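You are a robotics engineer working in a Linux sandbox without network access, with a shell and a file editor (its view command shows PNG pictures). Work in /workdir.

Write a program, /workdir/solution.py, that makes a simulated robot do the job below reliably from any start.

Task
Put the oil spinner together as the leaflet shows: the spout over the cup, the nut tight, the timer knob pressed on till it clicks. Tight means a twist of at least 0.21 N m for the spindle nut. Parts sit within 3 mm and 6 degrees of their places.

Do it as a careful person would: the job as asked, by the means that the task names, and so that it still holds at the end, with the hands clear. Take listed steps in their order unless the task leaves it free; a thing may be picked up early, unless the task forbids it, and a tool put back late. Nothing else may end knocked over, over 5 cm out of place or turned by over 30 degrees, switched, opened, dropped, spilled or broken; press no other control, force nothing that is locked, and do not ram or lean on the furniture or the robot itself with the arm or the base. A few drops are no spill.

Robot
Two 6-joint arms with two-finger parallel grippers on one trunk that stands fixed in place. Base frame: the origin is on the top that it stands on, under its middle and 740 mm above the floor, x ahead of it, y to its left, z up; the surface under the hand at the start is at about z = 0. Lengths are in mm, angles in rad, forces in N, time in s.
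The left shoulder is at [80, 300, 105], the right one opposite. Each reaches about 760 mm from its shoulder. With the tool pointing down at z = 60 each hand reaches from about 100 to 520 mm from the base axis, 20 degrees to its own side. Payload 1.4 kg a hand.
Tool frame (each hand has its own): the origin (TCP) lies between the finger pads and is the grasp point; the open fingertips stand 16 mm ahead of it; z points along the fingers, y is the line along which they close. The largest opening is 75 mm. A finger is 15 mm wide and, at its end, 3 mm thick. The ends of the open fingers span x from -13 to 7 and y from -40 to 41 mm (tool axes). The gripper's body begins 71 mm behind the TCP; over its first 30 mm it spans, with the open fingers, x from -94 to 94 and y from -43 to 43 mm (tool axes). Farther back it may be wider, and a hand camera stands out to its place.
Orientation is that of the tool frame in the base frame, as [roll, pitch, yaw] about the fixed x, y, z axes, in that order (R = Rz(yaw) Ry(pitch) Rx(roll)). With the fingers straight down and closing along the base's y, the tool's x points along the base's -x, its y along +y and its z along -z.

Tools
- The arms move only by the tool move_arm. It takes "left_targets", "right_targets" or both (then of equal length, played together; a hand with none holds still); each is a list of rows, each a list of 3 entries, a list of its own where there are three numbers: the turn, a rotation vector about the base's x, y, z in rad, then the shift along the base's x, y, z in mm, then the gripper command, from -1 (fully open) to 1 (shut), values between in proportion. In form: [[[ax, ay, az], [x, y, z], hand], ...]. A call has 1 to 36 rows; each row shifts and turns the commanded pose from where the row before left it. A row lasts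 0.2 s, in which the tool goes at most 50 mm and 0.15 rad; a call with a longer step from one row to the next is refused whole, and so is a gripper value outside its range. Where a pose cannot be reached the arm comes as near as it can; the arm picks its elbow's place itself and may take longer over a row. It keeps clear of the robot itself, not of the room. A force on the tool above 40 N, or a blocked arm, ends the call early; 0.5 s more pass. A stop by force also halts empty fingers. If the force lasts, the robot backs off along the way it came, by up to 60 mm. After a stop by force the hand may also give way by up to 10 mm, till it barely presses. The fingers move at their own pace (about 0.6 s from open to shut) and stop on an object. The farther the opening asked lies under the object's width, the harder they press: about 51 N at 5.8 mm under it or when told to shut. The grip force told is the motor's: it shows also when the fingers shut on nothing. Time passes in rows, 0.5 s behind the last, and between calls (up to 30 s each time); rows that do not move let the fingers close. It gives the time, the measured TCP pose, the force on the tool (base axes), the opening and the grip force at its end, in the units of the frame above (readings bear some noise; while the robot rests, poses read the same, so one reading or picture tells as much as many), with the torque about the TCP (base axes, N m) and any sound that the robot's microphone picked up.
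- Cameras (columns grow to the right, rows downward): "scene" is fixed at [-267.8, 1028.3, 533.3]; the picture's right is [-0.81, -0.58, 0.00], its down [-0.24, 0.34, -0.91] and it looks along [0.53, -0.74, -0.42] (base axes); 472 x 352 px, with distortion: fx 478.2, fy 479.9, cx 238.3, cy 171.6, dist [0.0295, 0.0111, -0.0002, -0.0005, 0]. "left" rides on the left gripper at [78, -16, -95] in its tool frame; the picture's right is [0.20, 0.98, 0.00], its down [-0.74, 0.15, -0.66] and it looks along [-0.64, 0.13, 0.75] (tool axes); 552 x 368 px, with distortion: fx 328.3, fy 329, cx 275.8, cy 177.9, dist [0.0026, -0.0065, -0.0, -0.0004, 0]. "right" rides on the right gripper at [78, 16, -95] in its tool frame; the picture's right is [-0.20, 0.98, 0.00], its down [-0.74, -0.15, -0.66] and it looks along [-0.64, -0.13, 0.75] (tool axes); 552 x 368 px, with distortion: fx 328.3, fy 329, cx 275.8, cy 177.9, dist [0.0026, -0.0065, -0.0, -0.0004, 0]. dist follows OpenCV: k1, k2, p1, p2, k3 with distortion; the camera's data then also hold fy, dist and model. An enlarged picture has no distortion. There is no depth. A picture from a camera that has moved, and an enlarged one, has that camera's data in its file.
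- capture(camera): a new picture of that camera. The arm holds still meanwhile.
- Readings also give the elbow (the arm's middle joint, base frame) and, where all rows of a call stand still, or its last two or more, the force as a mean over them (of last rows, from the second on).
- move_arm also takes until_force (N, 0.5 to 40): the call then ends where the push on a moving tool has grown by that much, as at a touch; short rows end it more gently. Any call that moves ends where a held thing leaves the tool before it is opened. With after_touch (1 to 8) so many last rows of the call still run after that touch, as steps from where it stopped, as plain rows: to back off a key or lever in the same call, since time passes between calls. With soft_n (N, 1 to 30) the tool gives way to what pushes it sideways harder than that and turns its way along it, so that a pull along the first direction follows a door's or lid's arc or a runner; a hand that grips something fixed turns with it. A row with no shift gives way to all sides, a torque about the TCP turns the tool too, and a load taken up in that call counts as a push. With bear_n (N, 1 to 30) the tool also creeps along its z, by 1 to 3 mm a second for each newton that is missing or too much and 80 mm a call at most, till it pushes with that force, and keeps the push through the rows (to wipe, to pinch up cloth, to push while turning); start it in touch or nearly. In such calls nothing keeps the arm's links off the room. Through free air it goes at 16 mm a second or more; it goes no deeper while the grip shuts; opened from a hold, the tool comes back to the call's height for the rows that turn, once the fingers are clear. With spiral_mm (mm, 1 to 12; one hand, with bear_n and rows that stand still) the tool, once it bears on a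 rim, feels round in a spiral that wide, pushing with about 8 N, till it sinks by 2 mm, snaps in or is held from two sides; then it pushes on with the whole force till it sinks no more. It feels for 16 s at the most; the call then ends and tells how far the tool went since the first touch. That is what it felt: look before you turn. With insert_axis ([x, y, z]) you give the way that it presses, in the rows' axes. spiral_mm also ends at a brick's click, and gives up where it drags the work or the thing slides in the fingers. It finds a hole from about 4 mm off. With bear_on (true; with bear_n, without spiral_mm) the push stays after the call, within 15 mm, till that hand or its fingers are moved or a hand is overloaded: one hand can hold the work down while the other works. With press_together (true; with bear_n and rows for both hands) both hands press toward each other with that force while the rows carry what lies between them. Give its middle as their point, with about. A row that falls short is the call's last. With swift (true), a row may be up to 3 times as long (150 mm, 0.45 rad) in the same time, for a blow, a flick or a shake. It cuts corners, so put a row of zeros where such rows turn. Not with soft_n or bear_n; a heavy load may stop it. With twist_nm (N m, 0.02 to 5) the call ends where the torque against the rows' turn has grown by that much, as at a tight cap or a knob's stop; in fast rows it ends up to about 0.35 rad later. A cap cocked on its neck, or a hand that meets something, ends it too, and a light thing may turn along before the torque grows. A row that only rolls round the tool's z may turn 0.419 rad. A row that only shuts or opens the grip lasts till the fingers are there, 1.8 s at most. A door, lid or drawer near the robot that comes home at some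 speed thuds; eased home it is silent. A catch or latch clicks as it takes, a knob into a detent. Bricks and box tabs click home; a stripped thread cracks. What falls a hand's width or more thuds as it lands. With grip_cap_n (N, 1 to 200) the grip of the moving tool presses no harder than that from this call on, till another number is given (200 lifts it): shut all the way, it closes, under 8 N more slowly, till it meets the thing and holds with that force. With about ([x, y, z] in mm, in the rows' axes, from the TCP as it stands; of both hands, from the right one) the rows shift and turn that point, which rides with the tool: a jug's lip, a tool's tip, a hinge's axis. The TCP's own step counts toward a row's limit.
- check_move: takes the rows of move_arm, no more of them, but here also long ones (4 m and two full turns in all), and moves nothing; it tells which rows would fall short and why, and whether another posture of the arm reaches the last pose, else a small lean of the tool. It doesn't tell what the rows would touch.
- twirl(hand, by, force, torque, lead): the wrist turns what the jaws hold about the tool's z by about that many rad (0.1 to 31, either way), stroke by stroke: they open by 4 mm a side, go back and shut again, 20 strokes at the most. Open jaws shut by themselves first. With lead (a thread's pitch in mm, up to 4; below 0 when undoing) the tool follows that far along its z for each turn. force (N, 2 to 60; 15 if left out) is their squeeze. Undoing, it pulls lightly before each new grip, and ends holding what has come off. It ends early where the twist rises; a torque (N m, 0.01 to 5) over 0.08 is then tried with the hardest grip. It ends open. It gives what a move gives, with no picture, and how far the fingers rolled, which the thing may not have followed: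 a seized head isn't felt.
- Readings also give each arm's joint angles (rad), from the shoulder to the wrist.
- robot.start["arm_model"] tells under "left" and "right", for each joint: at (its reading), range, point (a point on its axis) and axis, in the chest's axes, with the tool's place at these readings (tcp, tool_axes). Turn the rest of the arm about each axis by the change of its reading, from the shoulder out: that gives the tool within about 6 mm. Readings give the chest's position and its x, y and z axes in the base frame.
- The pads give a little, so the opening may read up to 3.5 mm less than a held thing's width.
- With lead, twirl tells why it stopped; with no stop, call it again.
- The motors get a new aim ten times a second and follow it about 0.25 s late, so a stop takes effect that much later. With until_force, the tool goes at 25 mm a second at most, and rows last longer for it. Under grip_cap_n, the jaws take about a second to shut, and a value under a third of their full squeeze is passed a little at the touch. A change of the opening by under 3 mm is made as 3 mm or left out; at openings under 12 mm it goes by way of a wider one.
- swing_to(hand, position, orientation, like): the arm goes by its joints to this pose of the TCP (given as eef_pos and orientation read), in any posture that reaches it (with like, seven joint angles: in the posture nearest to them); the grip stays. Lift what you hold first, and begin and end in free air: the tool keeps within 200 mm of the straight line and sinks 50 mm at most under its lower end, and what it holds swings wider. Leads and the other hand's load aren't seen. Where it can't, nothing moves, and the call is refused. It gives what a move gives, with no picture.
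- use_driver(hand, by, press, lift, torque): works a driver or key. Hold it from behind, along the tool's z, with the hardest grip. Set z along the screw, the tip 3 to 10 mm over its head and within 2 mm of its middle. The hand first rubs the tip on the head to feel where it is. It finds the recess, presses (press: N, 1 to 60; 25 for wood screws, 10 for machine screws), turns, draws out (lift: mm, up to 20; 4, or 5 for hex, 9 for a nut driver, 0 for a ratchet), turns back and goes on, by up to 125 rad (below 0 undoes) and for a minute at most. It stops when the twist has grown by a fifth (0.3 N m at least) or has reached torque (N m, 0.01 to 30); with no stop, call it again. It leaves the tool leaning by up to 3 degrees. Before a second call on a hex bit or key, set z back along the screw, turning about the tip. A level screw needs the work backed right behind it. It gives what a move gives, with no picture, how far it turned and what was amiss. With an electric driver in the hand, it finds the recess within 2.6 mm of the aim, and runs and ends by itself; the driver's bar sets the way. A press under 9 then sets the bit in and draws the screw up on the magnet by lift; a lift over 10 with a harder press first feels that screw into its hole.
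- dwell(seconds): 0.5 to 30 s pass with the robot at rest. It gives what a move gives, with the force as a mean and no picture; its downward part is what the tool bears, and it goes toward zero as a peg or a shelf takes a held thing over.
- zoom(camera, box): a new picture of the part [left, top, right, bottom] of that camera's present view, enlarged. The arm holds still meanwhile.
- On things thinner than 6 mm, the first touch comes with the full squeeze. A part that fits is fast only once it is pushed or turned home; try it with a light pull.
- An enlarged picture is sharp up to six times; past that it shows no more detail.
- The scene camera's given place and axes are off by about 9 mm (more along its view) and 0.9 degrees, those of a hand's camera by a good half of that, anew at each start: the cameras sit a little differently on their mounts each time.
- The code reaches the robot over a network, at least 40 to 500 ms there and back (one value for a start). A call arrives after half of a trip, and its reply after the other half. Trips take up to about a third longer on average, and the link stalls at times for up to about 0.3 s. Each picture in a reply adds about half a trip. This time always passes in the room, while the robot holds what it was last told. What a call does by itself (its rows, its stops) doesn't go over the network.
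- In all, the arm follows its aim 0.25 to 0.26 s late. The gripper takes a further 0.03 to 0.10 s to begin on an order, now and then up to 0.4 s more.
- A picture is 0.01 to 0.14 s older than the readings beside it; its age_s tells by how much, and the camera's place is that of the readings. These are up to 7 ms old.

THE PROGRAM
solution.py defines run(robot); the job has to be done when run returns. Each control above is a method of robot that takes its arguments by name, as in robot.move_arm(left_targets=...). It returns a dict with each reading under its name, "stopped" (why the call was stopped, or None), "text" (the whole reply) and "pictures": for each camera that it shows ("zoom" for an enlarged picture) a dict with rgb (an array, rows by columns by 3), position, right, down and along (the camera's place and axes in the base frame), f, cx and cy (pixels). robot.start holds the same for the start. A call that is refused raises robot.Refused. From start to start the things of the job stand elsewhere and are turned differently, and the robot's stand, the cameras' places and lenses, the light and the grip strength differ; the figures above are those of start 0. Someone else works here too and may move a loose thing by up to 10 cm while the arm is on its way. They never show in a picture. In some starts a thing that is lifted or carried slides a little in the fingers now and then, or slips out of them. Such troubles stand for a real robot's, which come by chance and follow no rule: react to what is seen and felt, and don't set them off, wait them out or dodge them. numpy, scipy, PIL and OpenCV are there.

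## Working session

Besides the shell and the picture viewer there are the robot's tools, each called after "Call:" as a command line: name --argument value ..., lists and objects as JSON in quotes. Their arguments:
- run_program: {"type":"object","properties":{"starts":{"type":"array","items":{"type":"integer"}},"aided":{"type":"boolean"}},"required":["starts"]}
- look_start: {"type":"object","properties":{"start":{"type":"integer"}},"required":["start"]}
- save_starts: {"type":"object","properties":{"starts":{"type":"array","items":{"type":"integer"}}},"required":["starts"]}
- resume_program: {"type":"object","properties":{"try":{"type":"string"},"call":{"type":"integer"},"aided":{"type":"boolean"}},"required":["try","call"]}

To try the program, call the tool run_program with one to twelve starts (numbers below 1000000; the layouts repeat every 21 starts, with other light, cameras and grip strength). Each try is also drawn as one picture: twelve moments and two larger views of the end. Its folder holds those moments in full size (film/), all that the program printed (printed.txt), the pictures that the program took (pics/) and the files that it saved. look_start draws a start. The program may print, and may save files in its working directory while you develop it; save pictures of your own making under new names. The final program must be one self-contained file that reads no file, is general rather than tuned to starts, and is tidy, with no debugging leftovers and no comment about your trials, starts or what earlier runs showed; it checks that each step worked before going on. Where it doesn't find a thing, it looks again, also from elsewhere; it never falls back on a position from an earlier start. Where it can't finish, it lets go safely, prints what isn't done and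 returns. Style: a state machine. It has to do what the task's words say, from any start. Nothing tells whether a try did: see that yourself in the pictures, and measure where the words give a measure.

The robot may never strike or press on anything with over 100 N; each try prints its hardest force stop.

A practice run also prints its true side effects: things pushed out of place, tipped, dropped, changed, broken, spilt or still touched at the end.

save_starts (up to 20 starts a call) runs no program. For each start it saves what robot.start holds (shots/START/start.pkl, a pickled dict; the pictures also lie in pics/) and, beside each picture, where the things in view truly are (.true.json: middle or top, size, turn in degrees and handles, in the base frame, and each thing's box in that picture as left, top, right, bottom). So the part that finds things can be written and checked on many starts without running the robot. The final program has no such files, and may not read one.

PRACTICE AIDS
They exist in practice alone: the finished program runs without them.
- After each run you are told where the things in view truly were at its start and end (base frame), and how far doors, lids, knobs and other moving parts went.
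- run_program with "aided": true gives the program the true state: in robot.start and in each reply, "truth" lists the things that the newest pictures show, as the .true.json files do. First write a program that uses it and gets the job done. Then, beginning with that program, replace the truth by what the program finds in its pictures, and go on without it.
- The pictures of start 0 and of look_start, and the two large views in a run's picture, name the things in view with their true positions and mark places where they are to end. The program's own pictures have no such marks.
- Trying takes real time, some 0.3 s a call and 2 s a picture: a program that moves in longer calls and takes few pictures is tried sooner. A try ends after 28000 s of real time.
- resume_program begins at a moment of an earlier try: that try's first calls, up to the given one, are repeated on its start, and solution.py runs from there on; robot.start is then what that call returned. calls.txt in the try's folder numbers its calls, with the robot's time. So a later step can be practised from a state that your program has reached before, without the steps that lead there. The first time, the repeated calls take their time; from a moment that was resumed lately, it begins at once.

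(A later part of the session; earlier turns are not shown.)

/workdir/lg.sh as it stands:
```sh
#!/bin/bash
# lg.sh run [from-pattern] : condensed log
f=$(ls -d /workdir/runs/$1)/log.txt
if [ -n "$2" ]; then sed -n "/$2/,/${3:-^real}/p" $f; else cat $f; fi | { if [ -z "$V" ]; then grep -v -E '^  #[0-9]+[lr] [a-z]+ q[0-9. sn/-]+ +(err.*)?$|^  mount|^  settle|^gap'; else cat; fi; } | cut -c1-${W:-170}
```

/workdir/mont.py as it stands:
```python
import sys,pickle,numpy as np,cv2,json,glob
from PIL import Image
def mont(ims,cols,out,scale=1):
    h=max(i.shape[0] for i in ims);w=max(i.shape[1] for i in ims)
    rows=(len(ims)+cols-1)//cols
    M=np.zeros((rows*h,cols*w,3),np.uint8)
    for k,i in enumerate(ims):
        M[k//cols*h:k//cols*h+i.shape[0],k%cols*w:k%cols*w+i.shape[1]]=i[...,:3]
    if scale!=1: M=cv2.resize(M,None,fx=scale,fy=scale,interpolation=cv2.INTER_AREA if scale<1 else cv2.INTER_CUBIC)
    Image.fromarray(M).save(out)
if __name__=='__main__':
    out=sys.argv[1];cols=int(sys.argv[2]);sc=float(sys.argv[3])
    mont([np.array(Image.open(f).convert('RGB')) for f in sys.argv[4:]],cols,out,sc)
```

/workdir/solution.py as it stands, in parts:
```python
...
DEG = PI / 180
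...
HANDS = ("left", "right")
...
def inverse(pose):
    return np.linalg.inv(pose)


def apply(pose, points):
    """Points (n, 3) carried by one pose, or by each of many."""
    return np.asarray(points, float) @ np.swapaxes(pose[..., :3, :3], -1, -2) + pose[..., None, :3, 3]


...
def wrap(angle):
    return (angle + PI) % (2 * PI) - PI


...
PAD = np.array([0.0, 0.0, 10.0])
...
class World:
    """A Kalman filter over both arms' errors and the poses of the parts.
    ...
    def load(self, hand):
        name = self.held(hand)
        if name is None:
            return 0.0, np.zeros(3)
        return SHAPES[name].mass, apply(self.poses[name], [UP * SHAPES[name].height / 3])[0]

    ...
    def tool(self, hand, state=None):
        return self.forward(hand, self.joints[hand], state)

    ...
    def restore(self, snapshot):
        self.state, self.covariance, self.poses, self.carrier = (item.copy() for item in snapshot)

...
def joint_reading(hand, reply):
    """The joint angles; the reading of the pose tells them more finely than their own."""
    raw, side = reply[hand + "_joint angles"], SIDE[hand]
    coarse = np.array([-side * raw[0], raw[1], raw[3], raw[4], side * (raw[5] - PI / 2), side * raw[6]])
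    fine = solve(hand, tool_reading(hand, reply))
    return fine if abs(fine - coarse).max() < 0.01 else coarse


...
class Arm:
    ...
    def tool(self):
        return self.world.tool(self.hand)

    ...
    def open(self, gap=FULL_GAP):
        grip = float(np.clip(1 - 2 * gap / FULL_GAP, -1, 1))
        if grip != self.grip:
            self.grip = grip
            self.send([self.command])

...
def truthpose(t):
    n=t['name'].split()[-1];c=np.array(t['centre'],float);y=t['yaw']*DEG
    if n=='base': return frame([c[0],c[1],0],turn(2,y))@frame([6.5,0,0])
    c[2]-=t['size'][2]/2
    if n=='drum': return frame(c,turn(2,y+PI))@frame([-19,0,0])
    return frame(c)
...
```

View /workdir/runs/017_start17/film.png

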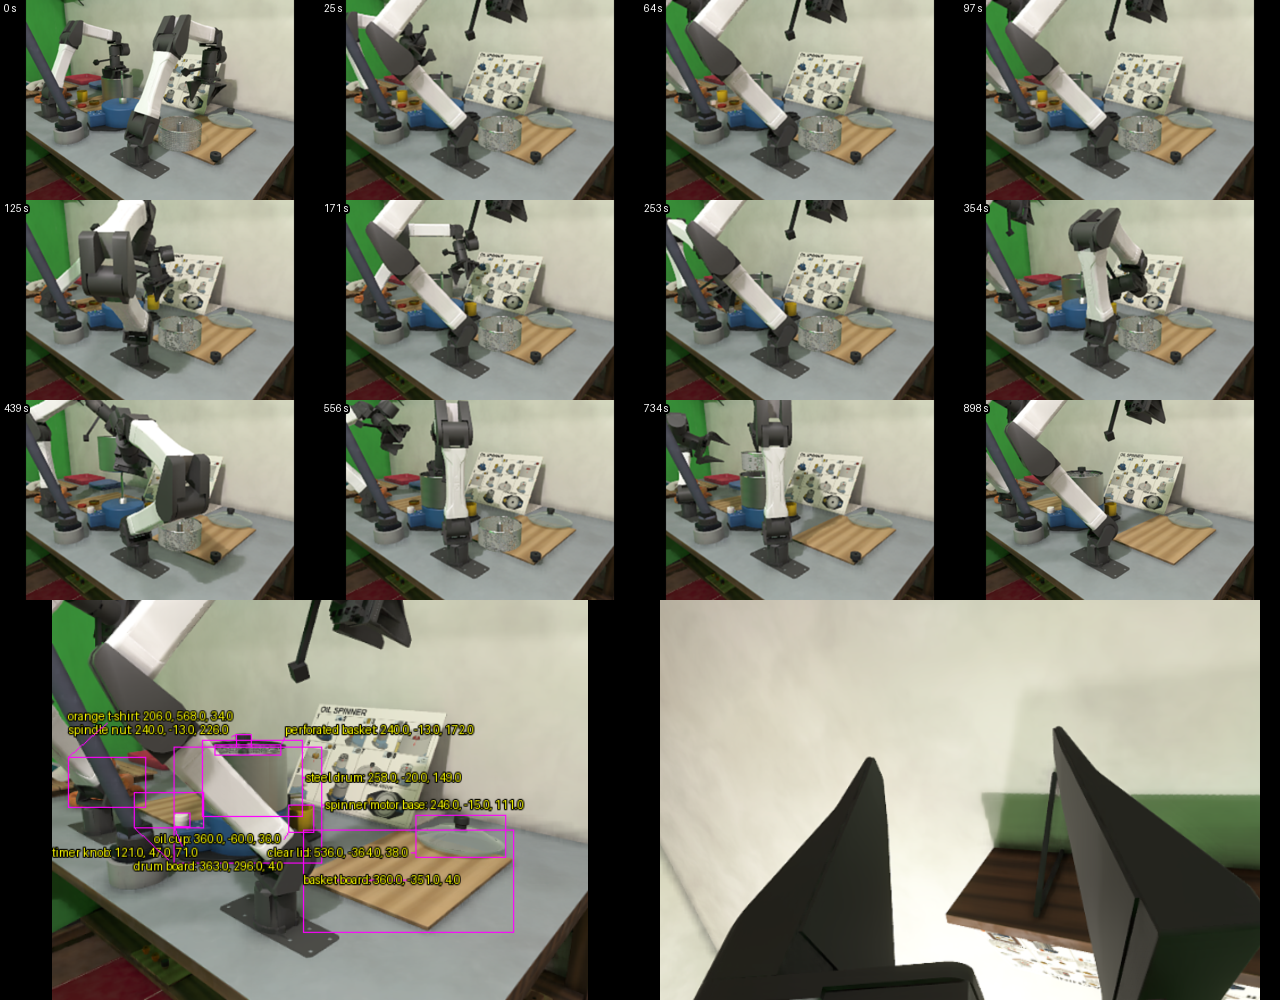

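```bash
cd /workdir; ./lg.sh 017_start8 "== carry drum" "== choose drum" | head -70
```

```text
== carry drum #101 t212
align [ 0.8 -1.2 -1.9 -0.7 -0.1 -1.6] doubt [1.  0.4 0.4 0.2 0.2 1.2] ['base', 'cup', 'drum', 'hub', 'knob', 'seal']
== enter drum #115 t241
align [-0.2  0.5  0.5  0.2 -0.   0.3] doubt [0.5 0.3 0.3 0.1 0.2 1. ] ['base', 'drum', 'hub', 'knob', 'lid']
align [-0.9  0.8  0.7  0.4 -0.1  0.1] doubt [0.3 0.3 0.3 0.1 0.1 0.5] ['base', 'cup', 'drum', 'lid']
descend -3 [ 1.7  1.8 10.2  1.4 -0.9 -0.2] F[-2.  -2.3  3.6] T[49. 39. 34.]
entered [ 1.8  1.  -3.6  1.3 -0.7 -0.7]
align [ 0.1 -1.1 -0.6  0.2  0.1 -0.3] doubt [0.3 0.4 0.4 0.1 0.1 0.4] ['base', 'cup', 'drum', 'lid']
descend -3 [ 1.6  1.9 11.2  1.7 -0.9 -0.3] F[-2.1 -2.5  4.1] T[43. 38. 35.]
entered [ 1.6  1.2 -3.6  1.6 -0.8 -0.5]
align [ 0.3 -1.  -0.1  0.3  0.1 -0.3] doubt [0.3 0.4 0.4 0.1 0.1 0.3] ['base', 'cup', 'drum', 'lid']
descend -3 [ 2.2  2.4 11.1  1.6 -0.8 -0.3] F[-2.3 -2.8  3. ] T[42. 34. 36.]
entered [-1.6  1.5 -3.   0.3  1.4 -2.8]
align [ 1.1 -0.4  1.2  0.2 -0.6  0.1] doubt [0.3 0.4 0.4 0.2 0.1 0.6] ['base', 'cup', 'drum', 'lid']
align [ 0.3 -0.6  0.9 -0.  -0.4 -0.3] doubt [0.4 0.3 0.3 0.1 0.1 0.6] ['base', 'drum']
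descend -3 [ 1.9  1.8 13.6  1.9 -1.8  0.2] F[-2.3 -2.3  3.2] T[54. 36. 60.]
entered [-1.1  0.6 -1.3  1.9 -1.4  0.3]
align [ 1.2 -1.9 -0.6 -0.2 -0.3 -0.1] doubt [0.5 0.3 0.3 0.1 0.2 0.6] ['base', 'drum']
align [ 0.9 -0.2  0.5 -0.2 -0.1  0.2] doubt [0.4 0.3 0.3 0.1 0.2 0.6] ['base', 'drum']
descend -3 [ 0.4  0.8 11.5  1.1 -1.2  0.3] F[-2.8 -2.4  4.1] T[47. 43. 58.]
entered [-1.2  0.4 -2.8  1.1 -1.1  0.4]
align [ 1.9 -2.5 -2.  -0.5 -0.6 -0.3] doubt [0.5 0.4 0.3 0.1 0.2 0.6] ['base', 'drum']
align [-0.3  0.6  0.   0.1 -0.4  0. ] doubt [0.4 0.3 0.3 0.1 0.2 0.6] ['base', 'drum']
descend -3 [ 0.8  1.2 11.3  1.4 -1.7  0.3] F[-2.2 -2.9  4.4] T[51. 48. 53.]
entered [-0.9  0.6 -3.2  1.4 -1.5  0.5]
align [ 0.7 -0.2 -0.6 -0.2 -0.7 -0.1] doubt [0.5 0.4 0.3 0.1 0.2 0.6] ['base', 'drum']
align [ 0.7 -0.4 -0.7 -0.3 -0.9  0. ] doubt [0.4 0.3 0.2 0.1 0.2 0.6] ['base', 'drum']
descend -3 [-1.4 -0.6  6.8  0.8 -1.2  0.4] F[-1.1 -1.6  1.1] T[16. 37. 35.]
entered [ -2.4  -1.6 -10.9   0.4  -0.8   0.3]
== lower drum #196 t320
== check drum #198 t324
CHECK drum True [-0.1 -0.3 -3.2  0.5  0.1  0.6]
== choose drum #200 t328
```

```bash
cd /workdir; V=1 ./lg.sh 017_start8 "== choose drum #85" "^entered" | grep -E 'drum|base|spout|align' | head -60; ls runs/017_start8 | grep -c jpg
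```

```text
165
```

```bash
cd /workdir; V=1 ./lg.sh 017_start8 "== choose cup #85" "== lower drum" | grep -E 'drum |spout|align|descend' | cut -c1-130 | head -48
```

```text
  #88l drum q0.77 s5 n119 7/9/7  err [ 0.7 -1.9 -1.4] tilt 0.4/0 yaw -92.2
  #88l drum q0.73 s0 n141 7/8/7/5  err [ 0.8 -1.9 -1.4] tilt 0.3/0 yaw 1.0
  spout True
  #91l drum q0.77 s8 n187 7/10/7/7/5  err [-0.8 -1.9 -1.1] tilt 0.2/0 yaw -0.5
== fetch drum #91 t196 left lean 45 m16 rest None
  #94l drum q0.81 s1 n98 8/9/8  err [-0.9 -2.2 -1.4] tilt 0.1/0 yaw -0.4
  #96l drum q0.79 s5 n77 7/9/8  err [-1.2 -2.2 -1. ] tilt 0.1/0 yaw -0.4
  #98l drum q0.76 s2 n55 7/8/8  err [-1.2 -2.2 -1. ] tilt 0.1/0 yaw -0.4
  #101l drum q0.89 s3 n54 9/10/8  err [16.2 -7.2  2. ] tilt 1.3/0 yaw -12.1
== carry drum #101 t212
  #103l drum q0.94 s0 n52 9/9/10  err [16.5 -4.7 -1.3] tilt 0.7/0 yaw -10.6
  #107l drum q0.93 s0 n53 9/9/9  err [16.3 -4.8 -1.6] tilt 0.7/0 yaw -10.6
  #108r drum q0.91 s13 n48 4/-/9  err [ 1.1 -2.7 -1.8] tilt 1.0/0 yaw -3.6
  #110l drum q0.86 s1 n59 9/8/9  err [ 3.8 -0.4 -0.5] tilt 0.4/1 yaw -4.2
  #111r drum q0.90 s9 n53 9/-/9  err [ 1.5 -0.9 -1.9] tilt 0.7/1 yaw -4.4
align [ 0.8 -1.2 -1.9 -0.7 -0.1 -1.6] doubt [1.  0.4 0.4 0.2 0.2 1.2] ['base', 'cup', 'drum', 'hub', 'knob', 'seal']
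  #114l drum q0.78 s1 n58 8/6/9  err [ 3.3 -2.9 -0.6] tilt 0.4/0 yaw -4.8
  #115r drum q0.95 s3 n32 -/-/10  err [ 2.2 -2.7 -1.7] tilt 0.5/0 yaw -5.1
== enter drum #115 t241
  #117l drum q0.77 s1 n57 8/7/9  err [ 2.4 -2.4 -0.3] tilt 0.3/1 yaw -4.7
  #118r drum q0.95 s1 n32 -/-/9  err [ 2.1 -2.8 -0.5] tilt 0.3/1 yaw -4.6
align [-0.2  0.5  0.5  0.2 -0.   0.3] doubt [0.5 0.3 0.3 0.1 0.2 1. ] ['base', 'drum', 'hub', 'knob', 'lid']
  #120l drum q0.77 s1 n57 8/6/10  err [ 3.1 -2.7 -1.6] tilt 0.3/1 yaw -4.7
  #121r drum q0.74 s9 n34 -/-/8/1  err [ 2.8 -1.7 -1.6] tilt 0.4/1 yaw -6.8
  #124l drum q0.79 s0 n57 8/6/10  err [ 2.8 -2.  -1.9] tilt 0.3/1 yaw -7.0
  #125r drum q0.76 s1 n34 -/-/9/0  err [ 3.1 -2.  -1.3] tilt 0.5/1 yaw -7.0
align [-0.9  0.8  0.7  0.4 -0.1  0.1] doubt [0.3 0.3 0.3 0.1 0.1 0.5] ['base', 'cup', 'drum', 'lid']
descend -3 [ 1.7  1.8 10.2  1.4 -0.9 -0.2] F[-2.  -2.3  3.6] T[49. 39. 34.]
  #127l drum q0.60 s2 n56 7/4/4  err [ 3.3 -1.6 -4.8] tilt 1.8/2 yaw -6.3
  #128r drum q0.61 s10 n70 7/7/6/3  err [ 2.8 -1.9 -3.7] tilt 1.6/2 yaw -6.8
  #131l drum q0.72 s1 n56 8/3/9  err [ 3.6 -1.7 -1.5] tilt 0.4/1 yaw -7.3
  #132r drum q0.61 s4 n34 -/-/7/0  err [ 3.7 -1.1 -0.7] tilt 0.2/1 yaw -7.5
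align [ 0.1 -1.1 -0.6  0.2  0.1 -0.3] doubt [0.3 0.4 0.4 0.1 0.1 0.4] ['base', 'cup', 'drum', 'lid']
descend -3 [ 1.6  1.9 11.2  1.7 -0.9 -0.3] F[-2.1 -2.5  4.1] T[43. 38. 35.]
  #134l drum q0.61 s2 n54 7/2/5  err [ 3.3 -1.6 -3.8] tilt 2.0/2 yaw -6.4
  #135r drum q0.61 s2 n71 7/7/5/3  err [ 2.8 -1.7 -3.6] tilt 1.8/2 yaw -6.7
  #139l drum q0.78 s11 n44 8/-/9  err [ 4.2 -1.2 -1.2] tilt 0.4/1 yaw -7.4
  #140r drum q0.63 s3 n34 -/-/7/1  err [ 4.  -1.6 -1.1] tilt 0.3/1 yaw -7.5
align [ 0.3 -1.  -0.1  0.3  0.1 -0.3] doubt [0.3 0.4 0.4 0.1 0.1 0.3] ['base', 'cup', 'drum', 'lid']
descend -3 [ 2.2  2.4 11.1  1.6 -0.8 -0.3] F[-2.3 -2.8  3. ] T[42. 34. 36.]
  #142l drum q0.69 s5 n45 7/-/6  err [ 2.8 -2.3 -3.9] tilt 1.9/2 yaw -7.5
  #143r drum q0.78 s0 n68 8/8/8/1  err [ 3.2 -1.1 -3.1] tilt 1.3/2 yaw -10.0
  #146l drum q0.97 s3 n27 10/-/10  err [ 3.5 -0.7  0.3] tilt 0.4/2 yaw -10.2
  #147r drum q0.67 s4 n33 -/-/8/0  err [ 3.5 -1.4  0.2] tilt 0.7/2 yaw -10.1
align [ 1.1 -0.4  1.2  0.2 -0.6  0.1] doubt [0.3 0.4 0.4 0.2 0.1 0.6] ['base', 'cup', 'drum', 'lid']
  #149l drum q0.96 s0 n26 10/-/9  err [ 4.9 -1.1  0.3] tilt 1.0/2 yaw -9.9
  #150r drum q0.88 s19 n38 -/-/9  err [ 3.5 -1.4 -0.4] tilt 1.1/2 yaw -10.0
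  #153l drum q0.96 s0 n26 10/-/10  err [ 3.5 -0.7 -0.4] tilt 0.3/1 yaw -10.4
```

```bash
cd /workdir/runs/017_start8; python3 ../../mont.py /tmp/m.png 3 0.85 o098l.jpg o101l.jpg o108r.jpg o118r.jpg o121r.jpg o128r.jpg 2>&1 || ls ../../dev | head -80
```

```text
(no output)
```

View /tmp/m.png

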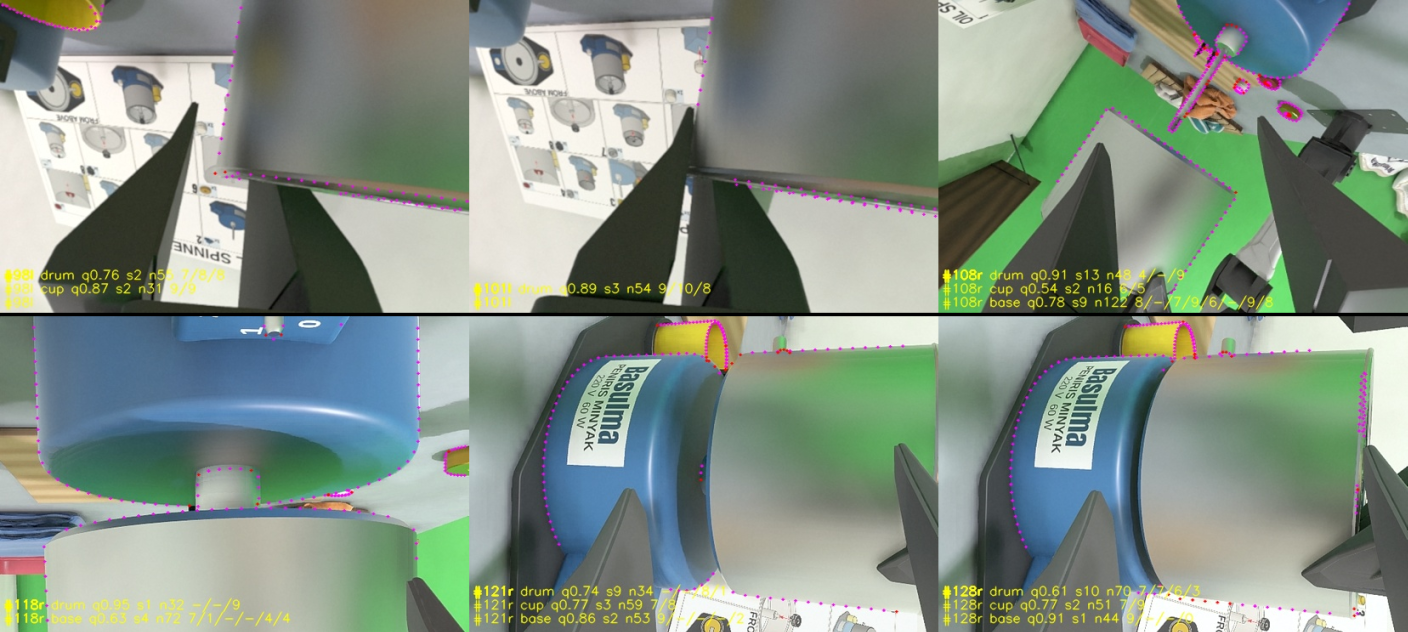

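```bash
cd /workdir; for s in 0 17 3; do echo "-- $s"; V=1 ./lg.sh 017_start$s "== fetch drum" "== choose drum" | grep -E ' drum q|^== |CHECK' | sed -E 's/ +/ /g; s/tilt [^ ]+//' | cut -c1-100 | awk 'NR==1||NR>3' | head -22; done; cat dev/b_vision.py | sed -n '/^class Lines/,$p' | head -150
```

```text
-- 0
== fetch drum #68 t150 left lean 50 m13 rest None
 #75l drum q0.89 s0 n32 9/-/8 err [-6.5 -1.4 -0.9]  yaw 0.4
 #78l drum q0.94 s0 n25 10/-/9 err [-0.2 6.8 -0.4]  yaw -6.8
== carry drum #78 t165
 #80l drum q0.98 s1 n25 10/-/10 err [ 5.7 -4.2 -2.2]  yaw -6.6
 #84l drum q0.97 s1 n25 10/-/10 err [ 4.7 -3.5 -2. ]  yaw -6.5
 #85r drum q0.76 s2 n74 7/-/8/6 err [-1.3 -0.9 -1.9]  yaw -3.5
 #88l drum q0.96 s1 n27 10/-/10 err [-0.5 0.6 -1.5]  yaw -3.3
 #89r drum q0.78 s1 n76 7/-/8/7 err [-1.3 0.6 -2. ]  yaw -2.8
 #92l drum q0.93 s0 n27 9/-/9 err [-0.2 0.3 -0.9]  yaw -2.6
 #93r drum q0.74 s10 n81 7/-/8/7 err [-2.4 -0.3 -1.8]  yaw -0.7
== enter drum #93 t194
 #95l drum q0.94 s0 n27 9/-/9 err [-1. 0.3 -2.3]  yaw -0.5
 #96r drum q0.74 s4 n81 7/-/7/7 err [-1.5 0.3 -2.2]  yaw -0.1
 #98l drum q0.91 s0 n28 9/-/8 err [-1.2 0.3 -2. ]  yaw -0.2
 #99r drum q0.74 s5 n79 8/8/7/6 err [-0.9 -0. -2. ]  yaw 0.5
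 #102l drum q0.91 s0 n27 10/-/8 err [-1.4 -0.7 -2.3]  yaw 0.5
 #103r drum q0.74 s1 n81 9/8/7/7 err [-1. -0.4 -1.8]  yaw 0.6
 #105l drum q0.91 s0 n27 9/-/9 err [-1.2 0.1 -1.5]  yaw 0.6
 #106r drum q0.78 s1 n101 8/8/8/7 err [-1.4 0. -2.1]  yaw 0.5
== lower drum #106 t207
== check drum #108 t212
-- 17
== fetch drum #189 t406 left lean 50 m13 rest None
 #196l drum q0.89 s1 n29 9/-/8 err [ 5.7 0.3 -2.1]  yaw -1.2
 #199l drum q0.96 s3 n30 10/-/9 err [14.3 -1. -1.5]  yaw 5.9
== carry drum #199 t421
 #201l drum q0.91 s1 n29 10/-/8 err [ 6.6 -1.2 -2. ]  yaw 5.9
 #205l drum q0.93 s0 n29 10/-/8 err [ 6.9 -1.1 -2.8]  yaw 6.2
 #206r drum q0.73 s5 n78 9/-/7/7 err [-0.2 2.5 -1.7]  yaw 2.5
 #208l drum q0.93 s0 n30 10/-/8 err [-0.4 2.2 -1.4]  yaw 2.3
 #209r drum q0.80 s2 n76 9/-/8/8 err [-0.8 2.9 -1.6]  yaw 1.4
 #212l drum q0.95 s0 n31 10/-/9 err [ 1.1 1.8 -2.5]  yaw 2.0
 #213r drum q0.75 s8 n63 9/9/7/7 err [-0.7 4.5 -3.5]  yaw 2.5
== enter drum #213 t446
 #217l drum q0.95 s0 n30 10/-/9 err [-1.6 4.6 -3.4]  yaw 2.3
 #218r drum q0.73 s2 n58 10/9/7/7 err [-1.1 5.1 -3.4]  yaw 2.4
 #220l drum q0.96 s0 n29 10/-/9 err [ 1.2 4.9 -3.7]  yaw 2.7
 #221r drum q0.74 s8 n99 9/9/7/5 err [-0. 4.3 -2.3]  yaw 2.0
== lower drum #221 t452
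== check drum #223 t456
 #225l drum q0.79 s0 n152 7/9/8/-/8 err [ 0.3 3.7 -1.7]  yaw -0.3
CHECK drum True [ 0.5 0.8 -1.8 -0. -1. 0.6]
== choose drum #225 t460
-- 3
== fetch drum #137 t316 left lean 50 m13 rest None
 #144l drum q0.82 s2 n32 9/-/7 err [-2.6 3.4 -0.8]  yaw -0.7
 #147l drum q0.92 s1 n24 10/-/8 err [6.6 9. 0.7]  yaw -10.3
== carry drum #147 t333
 #149l drum q0.85 s1 n25 10/-/5 err [-1.4 -7.3 -1.1]  yaw -9.7
 #153l drum q0.87 s0 n24 10/-/6 err [-1.2 -7. -1.8]  yaw -10.4
 #154r drum q0.73 s8 n50 -/-/8/5 err [-2.7 1.5 -2. ]  yaw -9.6
 #158l drum q0.88 s0 n25 9/-/7 err [-3.3 0.4 -2.6]  yaw -10.2
 #159r drum q0.65 s10 n51 -/-/8/3 err [-3.8 2.6 -1.3]  yaw -10.3
 #162l drum q0.88 s0 n25 10/-/6 err [-2.1 -2. 0.4]  yaw -10.1
 #163r drum q0.74 s2 n51 -/-/9/6 err [-3.2 3.5 -3.5]  yaw -1.9
== enter drum #163 t367
 #168l drum q0.91 s1 n27 9/-/8 err [-3. 4.3 -4.4]  yaw -2.6
 #169r drum q0.75 s1 n47 -/-/8/7 err [-3.9 4. -3.7]  yaw -2.8
 #171l drum q0.94 s1 n26 10/-/9 err [-4. 3.9 -3.9]  yaw -2.9
 #172r drum q0.66 s1 n63 5/1/9/5 err [-4.1 4.5 -3.7]  yaw -2.8
 #174l drum q0.91 s0 n27 9/-/8 err [-3.8 3.5 -3.1]  yaw -2.1
 #175r drum q0.73 s1 n75 7/10/9/5 err [-4.1 3.6 -3. ]  yaw -2.1
 #177l drum q0.88 s0 n27 9/-/7 err [-3.2 4.2 -3.2]  yaw -2.3
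 #178r drum q0.78 s2 n124 8/9/9/5 err [-3.8 4.7 -3.6]  yaw -2.5
== lower drum #178 t381
== check drum #180 t385
class Lines:
    """Short search lines across a model's outlines, and how much each place on them looks like the edge."""

    def __init__(self, picture, pose, pieces, visible, covariance, longest, off_colour):
        parts = [outline(picture, pose, piece) for piece in pieces]
        which = np.concatenate([np.full(len(part[0]), i) for i, part in enumerate(parts)])
        points, normals = (np.concatenate([part[k] for part in parts]) for k in (0, 1))
        seen = apply(pose, points)
        pixels = picture.project(seen)
        keep = picture.contains(pixels) & visible(points, pose)
        self.points, self.which, self.normals, self.pixels, seen = (
            a[keep] for a in (points, which, normals, pixels, seen))
        self.count = len(self.points)
        if self.count < 8:
            return
        self.scale = picture.focal[0] / seen[:, 2]
        across = np.column_stack([self.normals * picture.focal / seen[:, 2:], np.zeros(self.count)])
        across[:, 2] = -(across[:, :2] * seen[:, :2]).sum(1) / seen[:, 2]
        across = across @ pose[:3, :3]
        self.jacobian = np.hstack([across, np.cross(self.points, across)])
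        self.noise = np.hypot(0.6, self.scale * np.array([piece.slack for piece in pieces])[self.which])
        doubt = np.sqrt(np.einsum("ni,ij,nj->n", self.jacobian, covariance, self.jacobian))
        self.reach = int(np.clip(3.2 * doubt.max() + 6, 8, longest))
        self.offsets = np.arange(-self.reach, self.reach + 1.0)
        self.strength = self._edges(picture, pieces, off_colour)

    def _edges(self, picture, pieces, off_colour):
        grid = self.pixels[:, None] + self.offsets[:, None] * self.normals[:, None]
        tangent = self.normals[:, None, ::-1] * [1, -1]
        steps = np.arange(-3, 4.0)
        stack = np.stack([picture.sample(grid + step * tangent) for step in steps])
        colours = stack.mean(0)
        self.slope = np.linalg.norm(gaussian_filter1d(np.sqrt(colours + 0.01), 1.0, axis=1, order=1), axis=2)
        lengthwise = np.linalg.norm(np.sqrt(stack[4:].mean(0) + 0.01) - np.sqrt(stack[:3].mean(0) + 0.01), axis=2) / 4
        slope = np.maximum(self.slope - 0.7 * maximum_filter1d(lengthwise, 3, axis=1), 0)
        strength = slope ** 2 / (slope ** 2 + 0.009 ** 2) * (0.7 + 0.3 * ramp(slope, 0.01, 0.05))
        for index, piece in enumerate(pieces):
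            rows = self.which == index
            if piece.colour and rows.any():
                match = np.pad(gaussian_filter1d(colour_match(colours[rows], piece.colour), 0.8, axis=1),
                               ((0, 0), (3, 3)), "edge")
                inner, outer = match[:, :-6], match[:, 6:]
                strength[rows] *= off_colour + (1 - off_colour) * ramp(inner, 0.1, 0.5) * ramp(inner - outer, -0.25, 0.3)
        peaks = (self.slope >= maximum_filter1d(self.slope, 3, axis=1)) & picture.contains(grid, 2)
        peaks[:, [0, -1]] = False
        return strength * peaks

    def support(self):
        """Each line's support for the edge lying at each offset."""
        gaps = self.offsets[:, None] - self.offsets
        width = np.median(self.noise) * 1.5
        near = min(int(3 * width) + 1, self.reach)
        padded = np.pad(self.strength, ((0, 0), (near, near)))
        return np.max([padded[:, near + k:near + k + len(gaps)] * np.exp(-0.5 * (k / width) ** 2)
                       for k in range(-near, near + 1)], axis=0)

    def consensus(self, mean, covariance, rng, tries=500):
        """The twist that most lines agree with, from random chains of edge choices."""
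        twists, covariances = np.tile(mean, (tries, 1)), np.tile(covariance, (tries, 1, 1))
        weights = self.strength.max(1) + 0.02
        for line in rng.choice(self.count, (14, tries), p=weights / weights.sum()):
            row = self.jacobian[line]
            gain = np.einsum("tij,tj->ti", covariances, row)
            variance = (gain * row).sum(1) + 2 * self.noise[line] ** 2
            misses = self.offsets - (row * twists).sum(1)[:, None]
            odds = np.cumsum(self.strength[line] ** 2 * np.exp(-0.5 * misses ** 2 / variance[:, None]), axis=1)
            draw = rng.random(tries) * (odds[:, -1] + 0.04)
            pick = np.minimum((odds < draw[:, None]).sum(1), len(self.offsets) - 1)
            step = gain * ((draw < odds[:, -1]) / variance)[:, None]
            twists += step * misses[np.arange(tries), pick][:, None]
            covariances -= step[:, :, None] * gain[:, None]
        support, precision = self.support(), np.linalg.inv(covariance)

        def worth(candidates):
            index = np.clip(np.rint(candidates @ self.jacobian.T).astype(int) + self.reach, 0, 2 * self.reach)
            away = candidates - mean
            return (support[np.arange(self.count), index].sum(1) * min(1.0, 80 / self.count)
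                    - 0.35 * np.einsum("ti,ij,tj->t", away, precision, away))

        best = twists[np.argsort(-worth(twists))[:8]]
        best = np.array([self.refine(twist, mean, precision, (3, 2, 1.5))[0] for twist in best])
        return best[np.argmax(worth(best))]

    def refine(self, twist, mean, precision, widths):
        """Weighted least squares on the nearest edges: the twist, its equations and each line's weight."""
        rows = np.arange(self.count)
        dilution = max(1.0, self.count / 24)
        for width in widths:
            misses = (self.offsets - (self.jacobian @ twist)[:, None]) / (width * self.noise[:, None])
            odds = self.strength * np.exp(-0.5 * misses ** 2)
            pick = np.clip(odds.argmax(1), 1, len(self.offsets) - 2)
            weight = odds[rows, pick]
            before, at, after = (self.slope[rows, pick + k] for k in (-1, 0, 1))
            found = self.offsets[pick] + np.clip((after - before) / (2 * (2 * at - before - after) + 1e-9), -0.5, 0.5)
            weighted = self.jacobian.T * weight / self.noise ** 2 / dilution
            information, vector = weighted @ self.jacobian, weighted @ found
            twist = np.linalg.solve(information + precision, vector + precision @ mean)
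        return twist, information, vector, weight


@dataclass
class Fit:
    """A model's pose in a camera, and the equations that the edges give for a twist of that pose."""
    pose: np.ndarray
    information: np.ndarray
    vector: np.ndarray
    quality: float
    surprise: float
    lines: Lines
    weight: np.ndarray

    def share(self, index):
        rows = self.lines.which == index
        return self.weight[rows].sum() / max(rows.sum(), 6)


def fit_model(picture, guess, covariance, pieces, visible, rng, off_colour=0.08):
    """Fits a model to the picture's edges near a guessed pose; None where too little of it is in view.

    off_colour is how much an edge counts where the colour inside it is not the piece's own.
    """
    pose, precision = guess, np.linalg.inv(covariance)
    for longest in (110, 30, 10, 8):
        mean = to_twist(inverse(pose) @ guess)
        lines = Lines(picture, pose, pieces, visible, covariance, longest, off_colour)
        if lines.count < 8:
            return None
        if longest == 110:
            twist = lines.consensus(mean, covariance, rng)
        elif longest == 30:
            local = np.linalg.inv(precision + lines.jacobian.T @ lines.jacobian / lines.count / 4)
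            twist = lines.consensus(local @ precision @ mean, local, rng, 200)
        else:
            twist, information, vector, weight = lines.refine(np.zeros(6), mean, precision, (2.5, 2, 2))
        pose = pose @ from_twist(twist)
    away = twist - mean
    return Fit(pose, information, vector - information @ twist, weight.mean(), away @ precision @ away, lines, weight)
```

```bash
cd /workdir; cat > dev/t28.py <<'E'
import sys,pickle,glob,re; sys.path.insert(0,'/workdir'); import solution as S; import numpy as np
from solution import *
for d in sys.argv[1:]:
  for f in glob.glob(f'/workdir/runs/{d}/log.pkl'):
    L=pickle.load(open(f,'rb')); log=L['log']; print(f[14:])
    j0={h:joint_reading(h,log[0][2]) for h in HANDS}; w=World(L['mounts'],j0); last=None;k=0
    for i,(n,h,snap,joints,gap) in enumerate(L['pics']):
        nxt=L['pics'][min(i+1,len(L['pics'])-1)]
        car=snap[3].get('drum'); 
        if not(car in HANDS or nxt[2][3].get('drum') in HANDS): continue
        hand=car if car in HANDS else nxt[2][3]['drum']
        t=[t for t in log[n][2].get('truth',[]) if 'drum' in t['name'] and 'board' not in t['name']]
        if not t: continue
        w.restore(snap); w.joints=joints; T=truthpose(t[0]); tool=inverse(T)@w.tool(hand)
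        pad=apply(tool,[PAD])[0]; place=np.arctan2(pad[1],pad[0]); head=np.arctan2(-tool[0,1],tool[1,1])
        k+=1
        if k<7: print(n,hand,car,'r %.1f z %.1f place %.1f rel heading %.1f'%(np.hypot(*pad[:2]),pad[2],place/DEG,wrap(head-place)/DEG),'lean %.0f'%(np.arccos(-tool[2,2])/DEG),t[0]['tilt'],gap[hand])
E
python3 dev/t28.py '017_*'
```

```text
017_start0/log.pkl
75 left None r 85.1 z 106.5 place 56.9 rel heading 95.4 lean 50 0 26.5
78 left left r 84.4 z 107.7 place 57.7 rel heading 87.5 lean 50 1 4.8
80 left left r 89.9 z 105.8 place 59.5 rel heading 85.1 lean 49 0 4.8
82 left left r 89.2 z 105.4 place 59.3 rel heading 85.1 lean 49 0 4.8
84 left left r 89.5 z 105.7 place 58.8 rel heading 85.5 lean 49 0 4.8
85 left left r 89.5 z 105.7 place 58.8 rel heading 85.5 lean 49 0 4.8
017_start8/log.pkl
98 left None r 90.3 z 106.3 place 149.3 rel heading 92.7 lean 45 0 27.1
101 left left r 89.6 z 106.2 place 148.8 rel heading 84.7 lean 45 0 4.6
103 left left r 86.5 z 106.1 place 150.1 rel heading 84.4 lean 45 0 4.6
105 left left r 86.5 z 106.5 place 150.1 rel heading 84.6 lean 45 0 4.6
107 left left r 86.7 z 105.8 place 150.0 rel heading 84.6 lean 45 0 4.6
108 left left r 86.7 z 105.8 place 150.0 rel heading 84.6 lean 45 0 4.6
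017_start3/log.pkl
144 left None r 84.0 z 105.9 place -163.6 rel heading 93.3 lean 50 0 26.9
147 left left r 83.6 z 104.9 place -164.9 rel heading 83.5 lean 50 1 4.2
149 left left r 89.1 z 106.0 place -166.9 rel heading 86.2 lean 50 1 4.2
151 left left r 88.4 z 105.5 place -167.4 rel heading 87.0 lean 50 1 4.2
153 left left r 88.7 z 105.7 place -167.6 rel heading 87.2 lean 50 1 4.2
154 left left r 88.2 z 105.7 place -167.9 rel heading 87.6 lean 50 1 4.2
017_start17/log.pkl
196 left None r 89.8 z 104.8 place 67.2 rel heading -88.9 lean 50 0 26.9
199 left left r 89.8 z 105.7 place 68.0 rel heading -79.6 lean 50 1 4.5
201 left left r 88.8 z 105.5 place 72.4 rel heading -83.8 lean 50 1 4.5
203 left left r 89.0 z 104.9 place 72.7 rel heading -84.0 lean 50 1 4.5
205 left left r 89.1 z 104.6 place 72.8 rel heading -84.1 lean 50 1 4.5
206 left left r 89.1 z 104.6 place 72.8 rel heading -84.1 lean 50 1 4.5
```

```bash
cd /workdir; V=1 ./lg.sh 017_start17 "== choose cup #73" "== fetch knob #104" | grep -v -E 'settle|(drum|seal|hub|basket|nut|lid|cup) q' | cut -c1-130 | head -40; cd runs/017_start17; python3 ../../mont.py /tmp/m.png 3 0.85 $(ls o09[3-9]*.jpg o10[1-4]*.jpg | tail -6)
```

```text
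== choose cup #73 t148
  #77l knob q0.84 s3 n72 10/7  err [ 5.4  4.5 -1.9] tilt 5.5/0
== fetch knob #77 t177 left lean -0 m3 rest [123.9  52.7  55. ]
  #80l knob q0.79 s4 n80 7/9  err [ 5.7  4.5 -1.5] tilt 5.2/0
  #82l knob q0.74 s2 n87 7/8  err [ 5.9  4.5 -1.4] tilt 5.1/0
  #84l knob q0.64 s0 n87 6/7  err [ 5.9  4.5 -1.4] tilt 5.1/0
gap 28.8 51.0
gap 28.8 50.7
  #87l knob q0.71 s0 n74 8/6  err [ 6.1  3.6 -1.2] tilt 4.8/0
== set_down knob #87 t189
gap 28.8 51.4
  #89l base q0.73 s2 n80 7/8/1/-/7/4  err [ 1.   3.2 -0. ] tilt 0.0/0 yaw -0.7
  #89l knob q0.70 s0 n74 7/7  err [ 0.9  4.9 -0.3] tilt 0.5/4
gap 28.8 50.9
  #91l base q0.65 s2 n37 4/9/-/-/6  err [ 1.1  3.  -0. ] tilt 0.0/0 yaw -0.7
  #91l knob q0.71 s0 n72 7/7  err [ 0.5  5.9 -0.4] tilt 0.1/4
  #93l base q0.66 s1 n37 4/9/-/-/6  err [ 1.1  3.  -0. ] tilt 0.0/0 yaw -0.7
  #93l knob q0.70 s0 n72 7/7  err [ 0.4  5.7 -0.5] tilt 0.2/4
  #94r base q0.79 s5 n51 8/8/-/-/-/7  err [ 0.8  3.  -0. ] tilt 0.0/0 yaw -0.7
  #94r knob q0.64 s11 n66 6/7  err [ 0.5  4.7 -2.7] tilt 1.7/4
  #96l base q0.64 s5 n48 5/9/-/-/3  err [ 0.6  2.8 -0. ] tilt 0.1/0 yaw -0.7
  #96l knob q0.67 s1 n75 7/6  err [ 0.5  4.  -1.9] tilt 0.1/2
  #97r base q0.73 s6 n49 8/6/-/-/-/6  err [ 0.2  2.8 -0. ] tilt 0.1/0 yaw -0.8
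  #97r knob q0.60 s2 n52 6/5  err [ 0.3  4.  -1.9] tilt 0.4/2
gap 28.8 51.1
align [ 0.8  0.8  0.1  0.1 -0.3  0.3] doubt [0.2 0.2 0.2 0.6 0.7 4.4] ['base', 'basket', 'knob']
descend -2.5 [ 2.9 -0.5  5.5 -0.3 -0.7  0.2] F[-0.9  0.1  8.3] T[ -2. -13.   0.]
== choose knob #100 t213
  #104l base q0.81 s1 n67 9/7/-/-/-/3  err [ 0.2  2.8 -0. ] tilt 0.1/0 yaw -0.8
  #104l knob q0.77 s4 n50 10/6  err [ 0.8  3.6 -4.4] tilt 0.4/0
== fetch knob #104 t244 left lean 30 m3 rest [123.1  53.   55.1]
```

View /tmp/m.png

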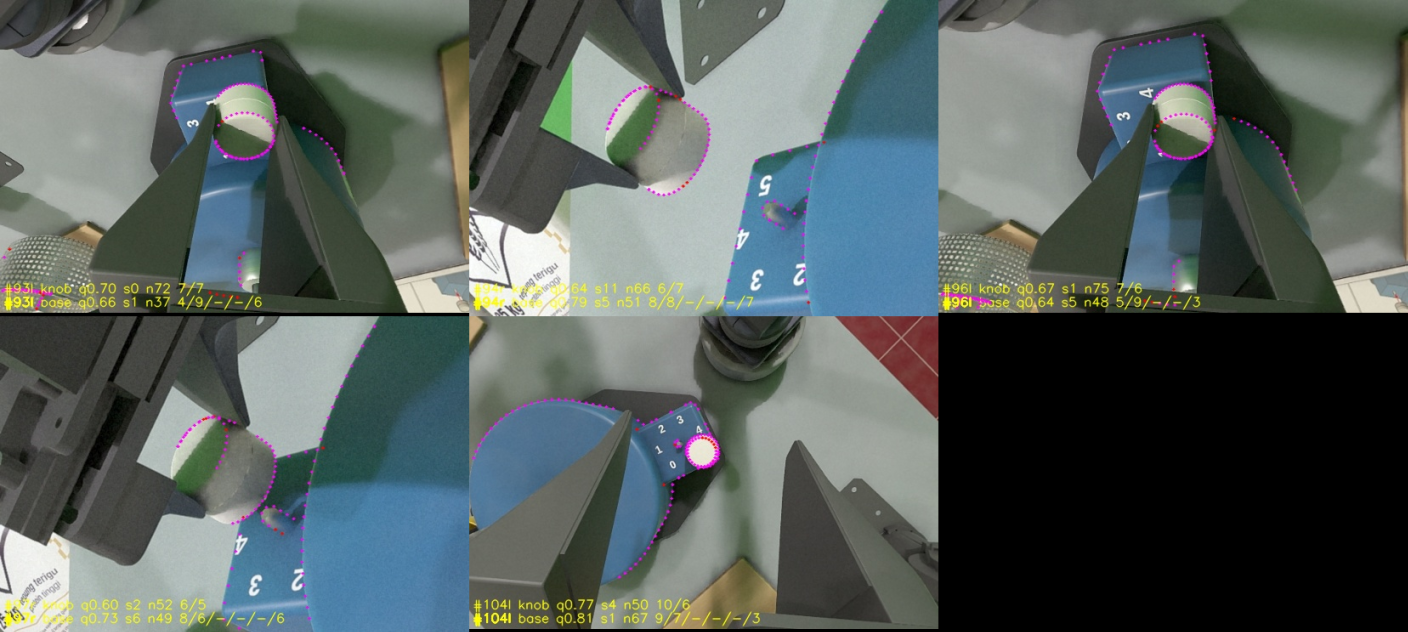

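```bash
cd /workdir; V=1 ./lg.sh 017_start3 "== fetch seal #186" "== choose seal #193" | cut -c1-330 | grep -v -E '(drum|hub|basket|nut|lid|cup) q' | head -12;  grep -A1 'STOP' runs/017_start3/log.txt | grep STOP | cut -c1-400| head -5; V=1 ./lg.sh 017_start3 "== fetch basket" "== set_down" | grep -v -E '(drum|seal|hub|nut|lid|cup) q|settle' | cut -c1-130 | head -30
```

```text
== fetch seal #186 t402 right lean 30 m11 rest None
  #189r seal q0.84 s6 n84 9/6  err [-2.   5.4 -4.1] tilt 0.8/0
  #190 move_arm STOP None ["right hand out of reach, approached as far as the arm can: row 1 (row 1: the arm would meet the robot's body; short by 15.0 mm and 0.035 rad)"
seal: the right arm stopped: out of reach
== recover seal #190 t410
== choose seal #193 t414
  #190 move_arm STOP None ["right hand out of reach, approached as far as the arm can: row 1 (row 1: the arm would meet the robot's body; short by 15.0 mm and 0.035 rad)"]
  #202 move_arm STOP None ["right hand out of reach, approached as far as the arm can: row 1 (row 1: the arm would meet the robot's body; short by 4.0 mm and 0.0 rad)"]
  #209 move_arm STOP None ["right hand out of reach, approached as far as the arm can: row 14 (row 14: the arm would meet the robot's body; short by 5.0 mm and 0.07 rad)"]
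== fetch basket #282 t574 right lean 35 m9 rest None
  #285r basket q0.75 s1 n186 8/7/7/7/6  err [-1.2  2.4 -0.9] tilt 0.3/0
  #287r basket q0.74 s1 n181 7/8/7/5/8  err [-1.1  2.4 -0.9] tilt 0.3/0
  #290r basket q0.71 s1 n174 7/7/7/5/6  err [-0.6  2.5 -0.5] tilt 0.2/0
gap 20.2 34.1
gap 20.2 34.5
  #293r basket q0.73 s0 n166 7/8/7/5/7  err [-0.8  2.5  0.2] tilt 1.1/0
== carry basket #293 t592
gap 20.0 32.0
  #295r basket q0.41 s3 n143 4/3/7/-/6 REJ 
  #297l base q0.62 s2 n38 6/8/-/-/-/0  err [-1.   4.4 -0. ] tilt 0.2/0 yaw -0.2
  #299r basket q0.42 s2 n116 4/4/4/-/6 REJ 
  #300l base q0.72 s3 n44 6/-/8/7  err [-0.7  4.3  0. ] tilt 0.2/0 yaw -0.2
  #300l basket q0.84 s7 n117 8/8/-/-/10  err [-0.8  2.5 -0.1] tilt 18.5/19
== enter basket #300 t606
basket: the right arm cannot reach there
== recover basket #300 t606
gap 20.0 32.0
== carry basket #300 t606
basket: it cannot be seated as it is held
== recover basket #300 t606
gap 20.0 32.0
== carry basket #300 t606
basket: it cannot be seated as it is held
== recover basket #300 t606
gap 20.0 32.0
== set_down basket #300 t606
```

```bash
cd /workdir; ./lg.sh 017_start17 "== fetch hub #287" "== carry hub #317" | cut -c1-300 | head -14; V=1 ./lg.sh 017_start17 "== enter nut" "== screw" | grep -E 'align|descend|entered| nut q' | cut -c1-120 | head -34
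```

```text
== fetch hub #287 t574 left lean 30 m12 rest None
== carry hub #297 t587
  #298 move_arm STOP stopped in row 5 (left hand): the held thing left the tool; the commanded pose is now the measured one ['stopped in row 5 (left hand): the held thing
hub: the left arm stopped: stopped in row 5 (left hand): the held thing left the tool; the commanded pose is now the measured one
== recover hub #298 t590
hub: it is not in the fingers
== recover hub #298 t590
== choose hub #300 t592
== fetch hub #307 t605 left lean 30 m12 rest None
== carry hub #317 t618
  #470r nut q0.83 s1 n60 8/9/9  err [ 1.1  3.9 -2.9] tilt 0.9/1
  #471l nut q0.83 s0 n50 8/10  err [-1.9  4.2 -3. ] tilt 0.7/1
align [ 2.5 -1.   1.   0.6  0.6  1.4] doubt [0.3 2.2 0.3 0.9 0.6 9. ] ['base', 'basket', 'drum', 'nut']
  #473r nut q0.73 s20 n71 7/9/9  err [-0.3  2.6 -3. ] tilt 1.3/1
  #474l nut q0.80 s22 n70 8/8/8  err [-0.2  2.  -2.5] tilt 1.7/1
  #480r nut q0.67 s1 n69 6/6/9  err [ 0.4  2.4 -2. ] tilt 1.2/2
  #481l nut q0.82 s6 n70 8/9/9  err [ 0.4  2.1 -1.6] tilt 1.3/2
align [ 1.  -0.4  0.4  1.3 -0.1  8.5] doubt [0.3 0.2 0.1 0.3 0.3 7.2] ['base', 'basket', 'drum', 'nut']
  #490r nut q0.69 s1 n67 7/7/8  err [-0.2  2.8 -1.8] tilt 1.3/2
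  #491l nut q0.82 s10 n69 8/9/9  err [-0.1  2.6 -1.5] tilt 1.3/2
align [ 0.1 -0.1  0.5  1.3  0.6 10.2] doubt [0.3 0.2 0.1 0.3 0.2 6.7] ['base', 'basket', 'drum', 'nut']
descend 6.0 [ 0.   0.6 -0.6  1.6  0.3 10.1] F[0.6 2.2 1.6] T[-7. -1. -2.]
  #493r nut q0.70 s2 n65 7/7/8  err [ 0.8  2.6 -2.3] tilt 1.4/0
  #494l nut q0.79 s7 n68 7/8/10  err [ 0.6  2.2 -1.9] tilt 1.4/0
entered [ 0.3  0.3 -9.9  1.4  0.5  7.2]
```

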